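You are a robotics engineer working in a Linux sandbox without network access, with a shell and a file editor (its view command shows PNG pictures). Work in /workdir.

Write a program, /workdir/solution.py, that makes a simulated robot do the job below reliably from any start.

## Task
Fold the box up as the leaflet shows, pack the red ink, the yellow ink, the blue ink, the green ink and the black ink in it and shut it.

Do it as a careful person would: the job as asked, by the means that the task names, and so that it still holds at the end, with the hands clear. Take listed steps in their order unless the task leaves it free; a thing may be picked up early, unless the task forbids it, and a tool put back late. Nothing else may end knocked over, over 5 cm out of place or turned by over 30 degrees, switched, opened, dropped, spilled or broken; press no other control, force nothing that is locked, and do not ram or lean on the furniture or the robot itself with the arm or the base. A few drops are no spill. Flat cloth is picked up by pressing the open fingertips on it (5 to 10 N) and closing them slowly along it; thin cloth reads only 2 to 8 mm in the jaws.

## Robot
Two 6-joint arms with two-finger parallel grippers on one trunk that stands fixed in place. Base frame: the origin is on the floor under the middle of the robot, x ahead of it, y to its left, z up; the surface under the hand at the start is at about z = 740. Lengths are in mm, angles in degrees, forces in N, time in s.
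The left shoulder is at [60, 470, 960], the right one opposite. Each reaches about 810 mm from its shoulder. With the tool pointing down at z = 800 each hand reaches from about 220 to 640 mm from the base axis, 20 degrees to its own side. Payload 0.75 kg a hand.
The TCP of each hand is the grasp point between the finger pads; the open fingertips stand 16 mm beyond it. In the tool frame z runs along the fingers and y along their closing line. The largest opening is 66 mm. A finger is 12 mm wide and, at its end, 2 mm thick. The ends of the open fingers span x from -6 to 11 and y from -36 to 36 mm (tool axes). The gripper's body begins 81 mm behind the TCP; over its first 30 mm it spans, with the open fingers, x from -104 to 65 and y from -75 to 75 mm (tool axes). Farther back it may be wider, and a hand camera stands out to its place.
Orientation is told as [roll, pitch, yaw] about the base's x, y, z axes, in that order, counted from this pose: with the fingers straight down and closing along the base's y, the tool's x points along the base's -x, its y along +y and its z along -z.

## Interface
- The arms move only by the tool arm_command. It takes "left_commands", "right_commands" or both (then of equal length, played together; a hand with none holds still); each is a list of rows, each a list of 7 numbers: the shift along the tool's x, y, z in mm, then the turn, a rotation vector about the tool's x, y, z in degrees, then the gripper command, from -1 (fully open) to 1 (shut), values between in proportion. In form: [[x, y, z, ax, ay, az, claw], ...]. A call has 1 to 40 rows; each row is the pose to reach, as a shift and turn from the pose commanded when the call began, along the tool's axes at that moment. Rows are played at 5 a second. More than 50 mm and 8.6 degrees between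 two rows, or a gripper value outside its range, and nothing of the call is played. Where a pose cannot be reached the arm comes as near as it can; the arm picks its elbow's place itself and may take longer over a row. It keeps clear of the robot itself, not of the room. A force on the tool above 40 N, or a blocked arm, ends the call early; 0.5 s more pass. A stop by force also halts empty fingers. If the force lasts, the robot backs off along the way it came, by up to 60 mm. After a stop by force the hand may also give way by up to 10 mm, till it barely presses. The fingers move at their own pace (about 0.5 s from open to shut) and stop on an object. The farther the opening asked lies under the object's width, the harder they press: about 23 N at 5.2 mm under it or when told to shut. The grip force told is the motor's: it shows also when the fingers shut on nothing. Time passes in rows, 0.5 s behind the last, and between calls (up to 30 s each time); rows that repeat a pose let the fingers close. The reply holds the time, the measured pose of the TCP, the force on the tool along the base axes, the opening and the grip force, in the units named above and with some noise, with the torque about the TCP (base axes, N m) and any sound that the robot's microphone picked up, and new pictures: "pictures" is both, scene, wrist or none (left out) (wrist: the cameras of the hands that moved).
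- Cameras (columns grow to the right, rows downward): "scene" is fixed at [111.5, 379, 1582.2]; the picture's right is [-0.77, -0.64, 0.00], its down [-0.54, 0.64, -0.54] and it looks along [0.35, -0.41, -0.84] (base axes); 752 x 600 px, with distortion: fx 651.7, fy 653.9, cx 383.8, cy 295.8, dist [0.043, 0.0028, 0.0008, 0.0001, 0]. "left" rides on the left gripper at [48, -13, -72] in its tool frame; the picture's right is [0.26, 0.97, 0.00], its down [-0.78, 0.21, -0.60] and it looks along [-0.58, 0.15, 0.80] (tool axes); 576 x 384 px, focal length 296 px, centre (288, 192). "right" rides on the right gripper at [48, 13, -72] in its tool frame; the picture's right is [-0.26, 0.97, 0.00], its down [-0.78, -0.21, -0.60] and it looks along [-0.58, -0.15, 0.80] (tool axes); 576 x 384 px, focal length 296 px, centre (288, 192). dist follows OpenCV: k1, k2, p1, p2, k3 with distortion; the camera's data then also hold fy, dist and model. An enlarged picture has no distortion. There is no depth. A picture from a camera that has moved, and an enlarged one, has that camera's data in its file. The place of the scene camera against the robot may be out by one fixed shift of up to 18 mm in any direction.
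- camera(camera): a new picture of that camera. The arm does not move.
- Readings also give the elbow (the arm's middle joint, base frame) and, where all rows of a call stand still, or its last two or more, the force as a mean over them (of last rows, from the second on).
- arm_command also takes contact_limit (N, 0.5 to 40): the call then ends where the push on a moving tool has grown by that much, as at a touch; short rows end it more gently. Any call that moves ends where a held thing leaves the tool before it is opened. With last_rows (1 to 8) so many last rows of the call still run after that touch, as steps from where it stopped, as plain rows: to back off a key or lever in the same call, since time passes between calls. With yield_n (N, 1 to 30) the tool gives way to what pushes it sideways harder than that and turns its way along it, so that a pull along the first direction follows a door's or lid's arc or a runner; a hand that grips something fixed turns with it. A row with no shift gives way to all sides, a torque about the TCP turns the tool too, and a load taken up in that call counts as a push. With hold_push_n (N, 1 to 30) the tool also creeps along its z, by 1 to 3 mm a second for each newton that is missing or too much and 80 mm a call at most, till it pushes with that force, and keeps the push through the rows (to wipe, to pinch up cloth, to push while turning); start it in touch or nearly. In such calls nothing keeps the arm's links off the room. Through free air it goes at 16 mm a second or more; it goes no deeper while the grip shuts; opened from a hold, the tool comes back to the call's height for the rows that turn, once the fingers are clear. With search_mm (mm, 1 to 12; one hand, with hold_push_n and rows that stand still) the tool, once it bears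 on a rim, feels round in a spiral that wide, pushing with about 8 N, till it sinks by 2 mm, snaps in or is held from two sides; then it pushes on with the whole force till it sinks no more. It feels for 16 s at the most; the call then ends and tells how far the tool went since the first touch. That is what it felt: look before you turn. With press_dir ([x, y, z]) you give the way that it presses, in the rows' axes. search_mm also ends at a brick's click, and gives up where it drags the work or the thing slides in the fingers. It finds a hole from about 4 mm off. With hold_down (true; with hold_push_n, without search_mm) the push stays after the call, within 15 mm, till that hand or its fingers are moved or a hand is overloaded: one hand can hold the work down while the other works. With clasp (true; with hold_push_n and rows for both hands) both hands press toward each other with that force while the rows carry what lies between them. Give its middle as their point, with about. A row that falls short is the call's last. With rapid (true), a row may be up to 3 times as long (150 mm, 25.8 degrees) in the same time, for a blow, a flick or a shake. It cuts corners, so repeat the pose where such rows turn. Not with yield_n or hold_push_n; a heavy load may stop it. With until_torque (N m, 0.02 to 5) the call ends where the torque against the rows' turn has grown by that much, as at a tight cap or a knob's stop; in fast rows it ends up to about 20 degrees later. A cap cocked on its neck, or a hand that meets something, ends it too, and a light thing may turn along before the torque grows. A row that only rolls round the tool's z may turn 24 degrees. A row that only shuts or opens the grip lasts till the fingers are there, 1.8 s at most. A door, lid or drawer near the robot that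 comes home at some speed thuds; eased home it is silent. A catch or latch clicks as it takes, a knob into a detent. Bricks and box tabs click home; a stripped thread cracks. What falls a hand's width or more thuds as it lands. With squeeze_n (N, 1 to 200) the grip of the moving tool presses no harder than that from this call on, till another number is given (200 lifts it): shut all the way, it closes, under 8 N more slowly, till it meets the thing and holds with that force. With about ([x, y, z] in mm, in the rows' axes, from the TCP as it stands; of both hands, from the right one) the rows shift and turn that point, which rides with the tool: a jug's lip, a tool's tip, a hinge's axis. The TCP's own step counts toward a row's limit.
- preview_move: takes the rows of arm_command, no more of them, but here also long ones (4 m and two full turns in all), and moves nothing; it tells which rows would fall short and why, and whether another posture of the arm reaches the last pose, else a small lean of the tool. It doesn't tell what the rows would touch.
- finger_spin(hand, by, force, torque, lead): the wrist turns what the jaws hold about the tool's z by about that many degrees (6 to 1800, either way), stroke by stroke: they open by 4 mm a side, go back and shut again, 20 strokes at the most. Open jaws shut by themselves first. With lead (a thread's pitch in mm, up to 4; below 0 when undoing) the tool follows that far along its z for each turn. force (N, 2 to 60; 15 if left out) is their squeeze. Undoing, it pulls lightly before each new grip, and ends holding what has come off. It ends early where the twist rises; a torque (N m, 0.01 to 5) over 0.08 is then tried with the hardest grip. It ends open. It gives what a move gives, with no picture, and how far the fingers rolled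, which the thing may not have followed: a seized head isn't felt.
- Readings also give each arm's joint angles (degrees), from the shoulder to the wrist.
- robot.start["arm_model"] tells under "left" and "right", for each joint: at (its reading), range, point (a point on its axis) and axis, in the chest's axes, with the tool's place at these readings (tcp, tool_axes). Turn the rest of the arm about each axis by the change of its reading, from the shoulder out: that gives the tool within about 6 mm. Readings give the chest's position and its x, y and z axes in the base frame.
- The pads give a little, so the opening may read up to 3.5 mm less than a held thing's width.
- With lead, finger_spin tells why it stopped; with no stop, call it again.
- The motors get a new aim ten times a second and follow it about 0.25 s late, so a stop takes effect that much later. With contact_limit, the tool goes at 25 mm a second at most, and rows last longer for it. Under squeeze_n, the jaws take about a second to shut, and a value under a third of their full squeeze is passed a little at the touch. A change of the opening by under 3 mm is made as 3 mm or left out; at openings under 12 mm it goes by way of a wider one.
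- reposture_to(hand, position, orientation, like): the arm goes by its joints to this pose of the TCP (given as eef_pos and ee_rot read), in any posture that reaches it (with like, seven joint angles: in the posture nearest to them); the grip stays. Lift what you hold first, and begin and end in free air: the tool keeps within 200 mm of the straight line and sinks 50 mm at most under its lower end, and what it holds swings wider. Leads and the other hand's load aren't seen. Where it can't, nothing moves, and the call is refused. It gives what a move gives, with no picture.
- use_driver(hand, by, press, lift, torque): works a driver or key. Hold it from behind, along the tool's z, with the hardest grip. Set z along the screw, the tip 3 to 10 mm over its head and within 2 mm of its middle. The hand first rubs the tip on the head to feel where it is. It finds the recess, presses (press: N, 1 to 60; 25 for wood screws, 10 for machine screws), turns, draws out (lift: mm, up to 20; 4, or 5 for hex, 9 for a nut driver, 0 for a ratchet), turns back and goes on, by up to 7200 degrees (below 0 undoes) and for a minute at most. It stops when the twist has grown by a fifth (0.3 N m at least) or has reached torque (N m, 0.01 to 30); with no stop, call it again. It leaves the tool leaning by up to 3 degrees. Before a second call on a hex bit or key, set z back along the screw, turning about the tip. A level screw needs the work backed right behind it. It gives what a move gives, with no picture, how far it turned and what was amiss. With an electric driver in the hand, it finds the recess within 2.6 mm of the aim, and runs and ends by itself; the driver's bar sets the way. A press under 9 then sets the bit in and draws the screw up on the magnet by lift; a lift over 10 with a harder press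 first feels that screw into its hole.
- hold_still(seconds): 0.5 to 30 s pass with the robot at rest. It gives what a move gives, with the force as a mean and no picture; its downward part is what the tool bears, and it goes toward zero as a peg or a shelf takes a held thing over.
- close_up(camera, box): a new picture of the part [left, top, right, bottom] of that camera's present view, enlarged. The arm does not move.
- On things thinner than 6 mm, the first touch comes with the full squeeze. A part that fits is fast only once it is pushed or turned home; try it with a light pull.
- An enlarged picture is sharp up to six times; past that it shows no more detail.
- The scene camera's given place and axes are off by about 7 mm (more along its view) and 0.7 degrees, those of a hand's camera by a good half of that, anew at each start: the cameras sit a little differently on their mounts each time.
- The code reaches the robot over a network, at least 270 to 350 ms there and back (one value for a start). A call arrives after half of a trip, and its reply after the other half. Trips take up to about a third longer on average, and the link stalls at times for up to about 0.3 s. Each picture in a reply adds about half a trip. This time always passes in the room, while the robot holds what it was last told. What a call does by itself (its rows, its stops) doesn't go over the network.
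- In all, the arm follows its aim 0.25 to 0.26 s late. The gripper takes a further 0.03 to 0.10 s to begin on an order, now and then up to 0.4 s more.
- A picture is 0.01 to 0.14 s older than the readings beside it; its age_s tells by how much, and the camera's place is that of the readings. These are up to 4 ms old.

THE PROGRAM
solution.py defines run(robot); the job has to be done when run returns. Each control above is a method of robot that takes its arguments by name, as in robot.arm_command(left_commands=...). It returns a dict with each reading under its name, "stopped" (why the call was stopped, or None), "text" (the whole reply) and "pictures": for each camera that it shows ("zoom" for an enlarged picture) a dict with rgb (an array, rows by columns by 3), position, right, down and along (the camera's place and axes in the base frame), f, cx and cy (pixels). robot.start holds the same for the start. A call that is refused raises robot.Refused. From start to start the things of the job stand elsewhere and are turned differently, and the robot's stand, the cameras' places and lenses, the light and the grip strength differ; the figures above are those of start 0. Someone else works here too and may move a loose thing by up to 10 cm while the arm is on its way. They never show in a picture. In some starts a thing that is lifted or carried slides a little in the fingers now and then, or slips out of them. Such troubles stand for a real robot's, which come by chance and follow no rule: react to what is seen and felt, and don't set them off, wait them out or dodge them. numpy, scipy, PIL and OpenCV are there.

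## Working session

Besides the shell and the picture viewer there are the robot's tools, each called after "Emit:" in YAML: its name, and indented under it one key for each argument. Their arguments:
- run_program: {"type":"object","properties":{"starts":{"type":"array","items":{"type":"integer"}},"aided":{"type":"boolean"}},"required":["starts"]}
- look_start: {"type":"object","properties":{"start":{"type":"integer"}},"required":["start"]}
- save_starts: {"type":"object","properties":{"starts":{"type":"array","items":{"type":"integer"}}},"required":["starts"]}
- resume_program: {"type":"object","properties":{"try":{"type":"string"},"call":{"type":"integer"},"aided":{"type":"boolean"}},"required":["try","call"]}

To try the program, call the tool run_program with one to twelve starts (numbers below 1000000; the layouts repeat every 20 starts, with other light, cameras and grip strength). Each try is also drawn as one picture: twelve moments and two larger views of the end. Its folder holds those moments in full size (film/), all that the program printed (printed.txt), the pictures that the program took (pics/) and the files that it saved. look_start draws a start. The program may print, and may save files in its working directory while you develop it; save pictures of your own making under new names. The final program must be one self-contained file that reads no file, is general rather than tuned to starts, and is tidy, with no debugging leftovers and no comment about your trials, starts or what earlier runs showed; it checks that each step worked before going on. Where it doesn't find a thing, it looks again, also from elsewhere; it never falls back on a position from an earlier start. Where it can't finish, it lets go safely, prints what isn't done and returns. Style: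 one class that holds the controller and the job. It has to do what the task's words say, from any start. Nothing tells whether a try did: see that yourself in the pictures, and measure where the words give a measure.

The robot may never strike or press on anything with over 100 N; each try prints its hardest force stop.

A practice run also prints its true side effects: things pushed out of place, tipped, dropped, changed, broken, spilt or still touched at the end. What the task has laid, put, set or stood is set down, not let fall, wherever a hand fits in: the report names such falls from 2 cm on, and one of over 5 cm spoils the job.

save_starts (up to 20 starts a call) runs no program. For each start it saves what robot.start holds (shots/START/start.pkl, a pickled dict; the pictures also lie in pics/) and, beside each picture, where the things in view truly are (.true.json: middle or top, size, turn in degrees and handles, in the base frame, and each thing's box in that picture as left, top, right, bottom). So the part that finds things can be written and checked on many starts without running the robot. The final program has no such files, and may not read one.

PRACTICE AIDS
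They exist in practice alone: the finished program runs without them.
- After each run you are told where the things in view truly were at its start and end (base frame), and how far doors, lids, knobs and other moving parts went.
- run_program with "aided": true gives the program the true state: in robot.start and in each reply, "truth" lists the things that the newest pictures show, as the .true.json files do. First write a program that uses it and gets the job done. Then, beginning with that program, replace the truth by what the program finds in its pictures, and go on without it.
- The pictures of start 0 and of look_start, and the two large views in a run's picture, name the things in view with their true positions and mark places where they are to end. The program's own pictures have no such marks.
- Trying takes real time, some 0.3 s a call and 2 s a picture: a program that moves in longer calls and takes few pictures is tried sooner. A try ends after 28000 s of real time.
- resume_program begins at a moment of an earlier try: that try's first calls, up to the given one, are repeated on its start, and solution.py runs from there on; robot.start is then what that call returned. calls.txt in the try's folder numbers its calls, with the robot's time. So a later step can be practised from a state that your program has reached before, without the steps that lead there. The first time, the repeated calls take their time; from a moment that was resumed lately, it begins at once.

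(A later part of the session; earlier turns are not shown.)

```bash
cd /workdir && sed -n 1330,1760p solution.py
```

```text
    def hold_tray(self):
        """Pinches the front wall with the left hand and draws the box to the station for the lid."""
        if self.holding["left"] != "wall":
            if self.angles.get("back wall", 0.0) < 15:
                self.stand_by()
            if not self.at_ease("left", self.straddle(-57, 10, 24).pose) and not self.lies_at("lid", 35.0) and len(self.packed) < len(INKS):
                self.drag(self.station("lid"), [{"right": (0, 20)}])
            self.travel("left", self.raised("left", self.straddle(-57, 10, 24).pose, 75), 24)
            self.check_box()
            self.move("left", self.straddle(-57, 58, 24), self.straddle(-57, 10, 24), step=10)
            self.holding["left"] = "wall"
            self.move("left", *[self.straddle(-67.5, 10, 0)] * 3, step=5)
            if not 4.0 < self.reading["left_opening"] < 15.0:
                raise GiveUp("the left hand has missed the front wall")
            self.find_box()
        self.wall_grip = inverse(self.box) @ self.target("left")
        if not self.lies_at("lid", 8.0):
            self.move("left", self.carry_box(self.station("lid")), step=8)
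            self.place_box(self.station("lid"))
            self.find_box()
            self.wall_grip = inverse(self.box) @ self.target("left")
        self.move("left", self.carry_box(self.box))

    def raise_lid(self):
        """Tips the tray so that the lid leaves the table, and sweeps the lid up from below."""
        def hook(angle, radius=200.0):
            c, s = np.cos(np.radians(angle)), np.sin(np.radians(angle))
            return self.at(shift(0, 71.5 + radius * c, radius * s) @ facing(270, np.interp(angle, [15, 100], [38, 72]), 0), 0.0)

        self.hold_tray()
        start = self.angles.get("back wall", 0.0)
        self.travel("right", self.box @ shift(0, 325, 40) @ facing(270, 38, 0), 0.0, 120 + 2 * start)
        if start < 15:
            self.move("left", self.carry_box(self.box, 19), step=6)
        self.move("right", self.at(shift(0, 310, 14) @ facing(270, 38, 0)), hook(4, 190), hook(12, 195), step=12)
        self.play({"left": self.plan("left", [self.carry_box(self.box)], 6), "right": self.plan("right", [hook(a) for a in (16, 20, 25)], 8)})
        radius = 200.0 if self.angles.get("flap", 0.0) < 20 else 165.0
        self.move("right", *[hook(a, radius) for a in np.linspace(32, 100, 11)])
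        self.wait(SETTING_TIME)
        self.move("right", *[hook(a, radius) for a in np.linspace(92, 45, 7)], hook(42, 260))
        self.angles.setdefault("lid", -1.0)
        self.find_box("back wall")

    def on_panel(self, name, angles, point, along, opening):
        """A waypoint with the fingers on either face of a panel, for the creases' angles."""
        panel = panel_poses({**self.angles, **angles})[name]
        return self.at(panel @ aim([*point, CARD / 2], [*along, 0], UP), opening)

    def pinch_panel(self, name, point):
        """Takes a panel of the raised lid between the right hand's fingers, coming from beyond the flap."""
        self.hold_tray()
        self.swing("right", point(self.angles.get(name, 0.0), 44, -80 if "wing" in name else -45).pose, 44)
        self.check_box()
        start = self.angles.get(name, 0.0)
        self.move("right", point(start, 44, -20), point(start, 44), step=14)
        self.grip("right", 0, 4)
        return start

    def fold_wing(self, side):
        """Pinches a wing of the raised lid and turns it about its crease."""
        name, top = SIDES[side] + " wing", 156.0

        def point(angle, opening, depth=19.0):
            lean = np.radians(30.0 * angle / top)
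            way = np.array([-side * np.sin(lean), -np.cos(lean)])
            wall = self.angles["back wall"] + (side < 0) * np.interp(angle, [85, top], [0, 18])
            return self.on_panel(name, {name: angle, "back wall": wall}, [side * 110, 220] + (depth - 19.0) * way, way, opening)

        start = self.pinch_panel(name, point)
        self.move("right", *[point(a, 0) for a in np.linspace(10, top, 15) if a > start])
        self.wait(SETTING_TIME + 5)
        self.move("right", *[point(a, 0) for a in np.linspace(top - 10, 90, 5)])
        self.move("right", point(90, 20), point(90, 20), point(90, 20, -80), step=16)
        self.angles[name] = 85.0
        self.find_box("back wall", name)

    def fold_flap(self):
        """Pinches the flap and turns it about its crease while the lid sinks back."""
        top = 125.0

        def point(angle, opening, depth=20.0, wall=None):
            if wall is None:
                wall = np.interp(angle, [self.angles.get("flap", 0.0), top], [self.angles["back wall"], 18.0])
            return self.on_panel("flap", {"flap": angle, "back wall": wall}, [0, 294 - depth], [0, -1], opening)

        start = self.pinch_panel("flap", point)
        self.move("right", *[point(a, 0) for a in np.linspace(10, top, 13) if a > start])
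        self.wait(SETTING_TIME + 5)
        self.move("right", *[point(a, 0, wall=w) for a, w in np.linspace((top - 10, 22), (72, 45), 5)])
        self.move("right", point(72, 24, wall=45), point(72, 24, wall=45), point(72, 24, -40, 45), step=16)
        self.angles["flap"] = 70.0
        self.find_box("back wall", "flap")

    # ---------------------------------------------------------------- moving the inks

    def pot_grips(self, hand, spot, tree, opening):
        """For each lean of the hand, the roomiest pose that holds a pot standing on `spot`, and its room."""
        shape, grips = hand_shape(opening), {}
        for lean in (0, 10, 20, 30, 35, 40, 45, 50):
            for swivel in range(-90, 91, 10):
                grip = shift(*spot + 7 * UP) @ facing(self.outward(hand, spot) + swivel, 90 - lean)
                if self.at_ease(hand, grip) and self.at_ease(hand, shift(z=65) @ grip) and not self.meets_leaflet(grip, shape):
                    room = clearance(tree, grip, shape, 10.0) - 0.02 * abs(swivel) - 0.06 * lean
                    if room > grips.get(lean, (-9,))[0]:
                        grips[lean] = room, grip
        return grips

    def plan_carry(self, colour, goal):
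        """The room, the hand and the two poses that are best for taking a pot to a goal; None if no hand reaches both."""
        tree, options = self.obstacles(colour), []
        for hand in HANDS:
            take, put = self.pot_grips(hand, self.inks[colour], tree, 56.0), self.pot_grips(hand, goal, tree, 50.0)
            options += [(min(take[lean][0], put[lean][0]) - 3.0 * (hand == "right"), hand, take[lean][1], put[lean][1]) for lean in take if lean in put]
        return max(options, key=lambda option: option[0], default=None)

    def has_pot(self, hand):
        return 30.0 < self.reading[hand + "_opening"] < 47.0

    def set_down(self, hand, put):
        self.move(hand, shift(z=18) @ put, step=14)
        self.move(hand, put, step=7)
        self.grip(hand, 50, 3)
        self.move(hand, shift(z=30) @ put, self.rise(hand, 75), step=14)

    def look_at_pot(self, hand, colour, grip):
        """Looks at a pot from above its grip, and from elsewhere if it is not seen there. Tells how far it was from its known place."""
        known, above = self.inks[colour], self.raised(hand, grip @ shift(z=-75), 75)
        self.travel(hand, above, FULL_OPEN, 95)
        self.wait(0.5)
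        if colour not in self.note_inks([self.hand_view(hand)]):
            self.survey_inks([colour])
            self.park(OTHER[hand])
            self.travel(hand, above, FULL_OPEN)
        return np.linalg.norm(self.inks[colour] - known)

    def draw_out(self, colour):
        """Slides a pot that no hand can take toward the open table, with shut fingertips pressed on its top."""
        spot, tree, shape, options = self.inks[colour], self.obstacles(colour), hand_shape(0.0), []
        way = max((60.0 * heading(a, 0) for a in (150, 135, 165, 120, 180, 105, 90)),
                  key=lambda way: min(tree.query(np.linspace(spot + way / 2, spot + way, 4))[0].min(), 2.0 * POT_RADIUS))
        for hand, swivel, dip in product(HANDS, range(-40, 41, 10), (60, 52, 45, 38)):
            touch = shift(*spot + (POT_HEIGHT + 2) * UP) @ facing(self.outward(hand, spot) + swivel, dip)
            if all(self.at_ease(hand, shift(*s) @ touch) for s in (0 * UP, 50 * UP, way)) and not self.meets_leaflet(touch, shape):
                options.append((clearance(tree, touch, shape, 20.0) + 0.1 * dip, hand, touch))
        if not options:
            raise OutOfReach(f"no hand reaches the {colour} ink")
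        _, hand, touch = max(options, key=lambda option: option[0])
        self.park(OTHER[hand])
        if self.look_at_pot(hand, colour, touch) < 10.0:
            touch[:2, 3] = self.inks[colour][:2]
            self.grip(hand, 0)
            self.move(hand, shift(z=20) @ touch, step=12)
            self.move(hand, touch, Waypoint(touch, None, -7 * UP), Waypoint(shift(*way) @ touch, None, -7 * UP), shift(*way) @ touch, step=5)
            self.inks[colour] = spot + way
            self.look_at_pot(hand, colour, shift(*way) @ touch)

    def carrying_path(self, start, goal):
        """The fingertips' places from over one spot to over another: low over the table, and high from well before the box on."""
        places = np.linspace(start, goal, 25)
        x, y, _ = apply(inverse(self.box), places).T
        distance = np.hypot(np.maximum(np.abs(x) - 93, 0), np.maximum(-73 - y, 0))
        high = ramp(distance, POT_RADIUS + 70, POT_RADIUS + 30) * bool(self.angles)
        places[:, 2] = self.table + 7 + LOW_CARRY + (HIGH_CARRY - LOW_CARRY) * high
        return places

    def carry(self, colour, goal):
        """Takes a pot to a goal."""
        for _ in range(3):
            plan = self.plan_carry(colour, goal)
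            if plan is None:
                self.draw_out(colour)
                continue
            _, hand, take, put = plan
            self.park(OTHER[hand])
            if self.look_at_pot(hand, colour, take) < 10.0:
                break
        else:
            raise GiveUp(f"the {colour} ink is not where it was seen")
        take[:2, 3] = self.inks[colour][:2]
        path = self.carrying_path(take[:3, 3], put[:3, 3])
        over_take, over_put = pose(take[:3, :3], path[0]), pose(put[:3, :3], path[-1])
        opening = FULL_OPEN if clearance(self.obstacles(colour), take, hand_shape(FULL_OPEN), 9.0) > 6.0 else 55.0
        self.move(hand, Waypoint(shift(z=12) @ over_take, opening), shift(z=30) @ take, take, step=12)
        self.grip(hand, 0, 5)
        try:
            if not self.has_pot(hand):
                raise GiveUp(f"the {colour} ink was missed")
            self.move(hand, over_take, step=12)
            self.glide(hand, path[1:-1], over_put)
            self.check_arrival(hand)
            if not self.has_pot(hand):
                raise GiveUp(f"the {colour} ink has slipped")
            self.set_down(hand, put)
        except GiveUp:
            if self.has_pot(hand):
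                self.move(hand, self.rise(hand, 7 + HIGH_CARRY), self.raised(hand, take, 7 + HIGH_CARRY), step=14)
                self.set_down(hand, take)
            raise
        self.inks[colour] = goal
        self.look_at_pot(hand, colour, put)

    def room_map(self):
        """For each place on the table map, how far a pot there would stand from where the box and the fingers must go."""
        def distance(shapes):
            zone = np.ones(TABLE_MAP.shape[:2], np.uint8)
            for box, outline in shapes:
                cells = (apply(box, np.c_[outline, 0 * outline[:, 0]]) - TABLE_MAP[0, 0])[:, 1::-1] / MAP_STEP
                cv2.fillPoly(zone, [np.round(cells).astype(np.int32)], 0)
            return MAP_STEP * cv2.distanceTransform(zone, cv2.DIST_L2, 5) - POT_RADIUS

        outlines = {"near side": np.maximum(OUTLINE, [-112, -999]), "roll": PANELS["floor"][3], "lid": PANELS["floor"][3]}
        stations = [(self.station(name), outlines.get(name, OUTLINE)) for name in STATIONS]
        return np.minimum(distance(stations) - 24.0, distance([(blend(self.box, stations[0][0], s), OUTLINE) for s in np.linspace(0, 1, 9)]) - 3.0)

    def in_the_way(self, colour):
        """Whether a pot stands where the box is to be folded."""
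        row, column = np.clip((self.inks[colour] - TABLE_MAP[0, 0])[:2] / MAP_STEP, 0, np.array(self.bare.shape) - 1).astype(int)
        return self.room_map()[row, column] < 0

    def put_aside(self, colour):
        """Moves a pot to a bare place on the table, out of the way."""
        free = (cv2.distanceTransform(self.bare, cv2.DIST_L2, 5) * MAP_STEP > POT_RADIUS + 9) & (self.room_map() > 6)
        places = TABLE_MAP[free & (TABLE_MAP[..., 0] > 240) & (TABLE_MAP[..., 0] < 590) & (TABLE_MAP[..., 1] > 0)] + self.table * UP
        spacing = cKDTree([spot for other, spot in self.inks.items() if other != colour]).query(places)[0]
        cost = np.linalg.norm(places - self.inks[colour], axis=1) + 0.3 * np.abs(places[:, 1] - 110) + 8.0 * np.maximum(72 - spacing, 0)
        cost[spacing < 50] = np.inf
        while np.isfinite(cost).any():
            place = places[cost.argmin()]
            if self.plan_carry(colour, place):
                return self.carry(colour, place)
            cost[np.linalg.norm(places - place, axis=1) < 40] = np.inf
        self.draw_out(colour)

    def seat(self, colour):
        """The place in the box nearest to a pot's own at which it clears the pots that are in."""
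        own = np.array([*SEATS[INKS.index(colour)], CARD])
        places = block((-56, -34, CARD), (56, 40, CARD), 2.0)
        cost = np.linalg.norm(places - own, axis=1)
        for other in self.packed:
            cost += 4.0 * np.maximum(2 * POT_RADIUS + 6 - np.linalg.norm(apply(self.box, places) - self.inks[other], axis=1), 0)
        return apply(self.box, places[cost.argmin()])

    def pack(self, colour):
        """Puts a pot on its seat in the box."""
        if self.holding["left"] or not self.lies_at("lid", 25.0):
            self.park("right")
            self.hold_tray()
            self.let_go("left")
            self.travel("left", self.box @ shift(0, -70, 130) @ facing(90, 65), FULL_OPEN)
            self.find_box()
        self.carry(colour, self.seat(colour))
        self.find_box()
        miss = np.linalg.norm(self.inks[colour] - self.seat(colour))
        if self.in_box(self.inks[colour]) and miss < (12.0 if len(self.packed) < 4 else 20.0):
            self.packed.add(colour)

    # ---------------------------------------------------------------- shutting

    def behind_lid(self, wall, lid, gap=0.0, push=0.0, stance=None):
        """A waypoint with the right hand's upper fingertip behind the lid; a stance gives its distance from the crease, its dip and opening."""
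        radius, dip, opening = stance or [np.interp(wall + lid, [42, 96, 154], row) for row in ((116, 75, 48), (22, 35, 47), (36, 60, 64))]
        panel = panel_poses({"back wall": wall, "lid": lid})["lid"]
        tip = apply(panel, [0, 119.5 + radius, -gap - 1.0])
        return self.at(shift(*tip) @ facing(270, dip, 90) @ shift(y=-opening / 2), opening, push * panel[:3, 2])

    def in_front(self, y, z, push=0.0):
        """A waypoint with the left hand's fingertips side by side, pointing at the box's front."""
        return self.at(shift(0, y, z) @ facing(90, 36, 0), 50.0, (0, push, 0))

    def lid_slope(self):
        """How far the lid has turned from lying flat on the table; 180 is shut."""
        return self.angles.get("back wall", 0.0) + self.angles.get("lid", 0.0)

    def set_ajar(self):
        """Pushes the back wall upright and the lid most of the way over with the right hand, while the left backs the box."""
        wall, lid = self.angles["back wall"], min(self.angles["lid"], 56.0)
        stance = (25, 35, 36) if lid > 25 else None
        start = self.behind_lid(wall, lid, 25 if stance else 16, stance=stance or (170, 22, 36))
        self.travel("left", self.in_front(-115, 60).pose, 50.0)
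        self.park("right")
        self.travel("right", start.pose, start.opening)
        self.check_box()
        if self.lid_slope() < 150:
            self.move("left", self.in_front(-88, 38), self.in_front(-76.5, 38), step=10)
        self.move("right", self.behind_lid(wall, lid, 10, 0, stance), self.behind_lid(min(wall + 6, 88), lid, 0, 0, stance), step=12)
        upright = max(lid, 8.0)
        self.move("right", *[self.behind_lid(*w, 0, 0, stance) for w in np.linspace((min(wall + 12, 88), lid), (88, upright), 8)], step=16)
        self.move("right", *[self.behind_lid(88, a, 0, 3) for a in np.linspace(upright, 65, 6)[1:]], step=8)
        self.angles.update({"back wall": 87.0, "lid": max(self.lid_slope() - 87.0, 63.0)})

    def tuck_flap(self):
        """Bends the flap of the ajar lid in with the left hand and follows it down behind the front wall."""
        def on_flap(lid, flap, gap=0.0, push=0.0):
            _, y, z = apply(panel_poses({"back wall": 87.0, "lid": lid, "flap": flap})["flap"], [0, 284.0, -gap - 2.0])
            return self.in_front(y, max(z, 57.0), push)

        lid, flap = self.lid_slope() - 87.0, np.clip(self.angles["flap"], 50, 80)
        self.move("left", self.in_front(-105, 55), self.in_front(-110, 90), on_flap(lid, flap, 16), on_flap(lid, flap, 2), step=14)
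        self.move("left", on_flap(lid + 1, 90, 0, 4), on_flap(lid + 3, 112, 0, 5), step=4)
        for y, z, lower in ((-53, 68, 70), (-57, 55, 79)):
            z = min(z, self.target("left")[2, 3] - self.table)
            self.play({"left": self.plan("left", [self.in_front(y, z, 4)], 4), "right": self.plan("right", [self.behind_lid(88, lower, 0, 3)], 4)})
        height = self.where("left")[2, 3] - self.table
        self.move("left", self.in_front(-105, 88), step=10)
        if height > 65.0:
            raise GiveUp("the flap does not go in")

    def shut(self):
        """Sets the lid ajar, tucks its flap in and presses it down."""
        if not self.lies_at("lid", 35.0) and self.lid_slope() < 125:
            self.hold_tray()
        tucked = self.lid_slope() > 160
        self.set_ajar()
        if not tucked:
            self.find_box()
            self.tuck_flap()
        self.move("right", self.behind_lid(88, 90, 0, 9), step=4)
        self.wait(5)
        self.move("right", *[self.behind_lid(88, 90, gap, 0, (48, 47, FULL_OPEN)) for gap in (0, 0, 15)], self.rise("right", 140))
        self.move("left", self.in_front(-130, 130))
        self.wait(3)
        self.angles.update({"back wall": 88.0, "lid": 92.0, "flap": 88.0})
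        self.find_box("lid")
        if self.lid_slope() < 160:
            self.wait(5)
            self.angles.update({"back wall": 52.0, "lid": 52.0, "flap": 60.0})
            self.find_box("back wall", "lid")

    # ---------------------------------------------------------------- the job

    def open_steps(self):
        """The steps that are still to do, in the leaflet's order: what each is, and the method and arguments that do it."""
        angle = lambda name: self.angles.get(name, 0.0)
        if not self.set_creases:
            if angle("front wall") < 10:
                yield from ((f"put the {colour} ink aside", self.put_aside, colour) for colour in INKS if self.in_the_way(colour))
                for side in (-1, 1):
                    wall = SIDES[side] + " side"
                    if angle(wall) < 60:
                        yield f"stand the {wall} up", self.fold_side, side
                    elif angle(wall) < 79.5 and not any(name.endswith(" ear") for name in self.angles) and self.tries[f"fold the {wall} further"] < 2:
                        yield f"fold the {wall} further", self.fold_side, side
                for side in (1, -1):
                    wall = SIDES[side] + " side"
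                    for end in (side, -side):
                        ear = f"{SIDES[side]} {ENDS[end]} ear"
                        if angle(ear) < (83 if end > 0 and self.tries[f"fold the {ear} in"] < 2 else 70):
                            yield f"fold the {ear} in", self.fold_ear, side, end
                    if angle(wall) < 78 and self.tries[f"straighten the {wall}"] < 2:
                        yield f"straighten the {wall}", self.nudge_side, side
            if angle("front wall") < 33:
                yield "raise the front wall", self.raise_front
            if self.tries["crease the front wall's top"] < (3 if angle("wall top") + angle("inner wall") < 24 else 1):
                yield "crease the front wall's top", self.crease_wall_top
            yield "roll the front wall in till it clicks", self.roll_front
        if angle("lid") < 25 or not self.packed:
            wings = [side for side in (1, -1) if angle(SIDES[side] + " wing") < 72]
            if angle("back wall") < (36 if wings else 20):
                yield "raise the back wall", self.raise_lid
            yield from ((f"fold the {SIDES[side]} wing in", self.fold_wing, side) for side in wings)
            if angle("flap") < 55:
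                yield "fold the flap", self.fold_flap
        yield from ((f"pack the {colour} ink", self.pack, colour) for colour in INKS if colour not in self.packed)
        if self.lid_slope() < 174:
            yield "shut the lid", self.shut

    def free_hands(self):
        """Opens both hands a little and lifts them off whatever they touch."""
        for hand in HANDS:
            for opening in (26.0, 45.0, FULL_OPEN):
                try:
                    self.move(hand, self.target(hand))
                    self.grip(hand, max(opening, self.opening[hand], self.reading[hand + "_opening"] + 8), 4)
                    self.move(hand, self.rise(hand, 150), step=12)
                    self.anchor(hand)
                    break
                except (GiveUp, self.robot.Refused):
                    continue
            self.holding[hand] = None

    def take_stock(self):
        """Finds the box, its creases and the pots again after a step went wrong."""
        self.free_hands()
        for hand in HANDS:
            self.park(hand)
        loose = [name for name in CREASES if name in self.angles and name not in self.set_creases]
        for hand, y in (("left", -170), ("right", 200)):
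            self.travel(hand, self.within_reach(hand, self.box @ shift(0, y, 245) @ facing(90 * np.sign(-y), 80)), FULL_OPEN)
        self.find_box(*loose)
        self.note_inks([self.hand_view("left"), self.scene_view()])

    def work(self):
        for hand in HANDS:
            self.anchor(hand)
            self.park(hand)
        self.calibrate()
        self.survey_inks()
        self.find_leaflet()
        self.carry_on()

    def carry_on(self):
        troubled = False
        while True:
            what, method, *arguments = ("find the box again", self.take_stock) if troubled else next(self.open_steps(), (None, None))
            if what is None:
                return
            self.tries[what] += 1
            if self.tries[what] > (25 if troubled else 6):
                raise GiveUp(f"could not {what}")
            try:
                method(*arguments)
                troubled = False
            except (GiveUp, self.robot.Refused) as trouble:
                print(f"Trying to {what}: {trouble}")
                troubled = True

    def run(self):
        try:
            self.work()
        except (GiveUp, self.robot.Refused) as reason:
            left = [step[0] for step in self.open_steps()] if len(self.inks) == len(INKS) else ["the whole job"]
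            print(f"Stopped: {reason}. Not done: {'; '.join(left)}.")
        self.free_hands()
        for hand in HANDS:
            with suppress(GiveUp, self.robot.Refused):
                self.park(hand)


def run(robot):
    InkBoxPacker(robot).run()
```

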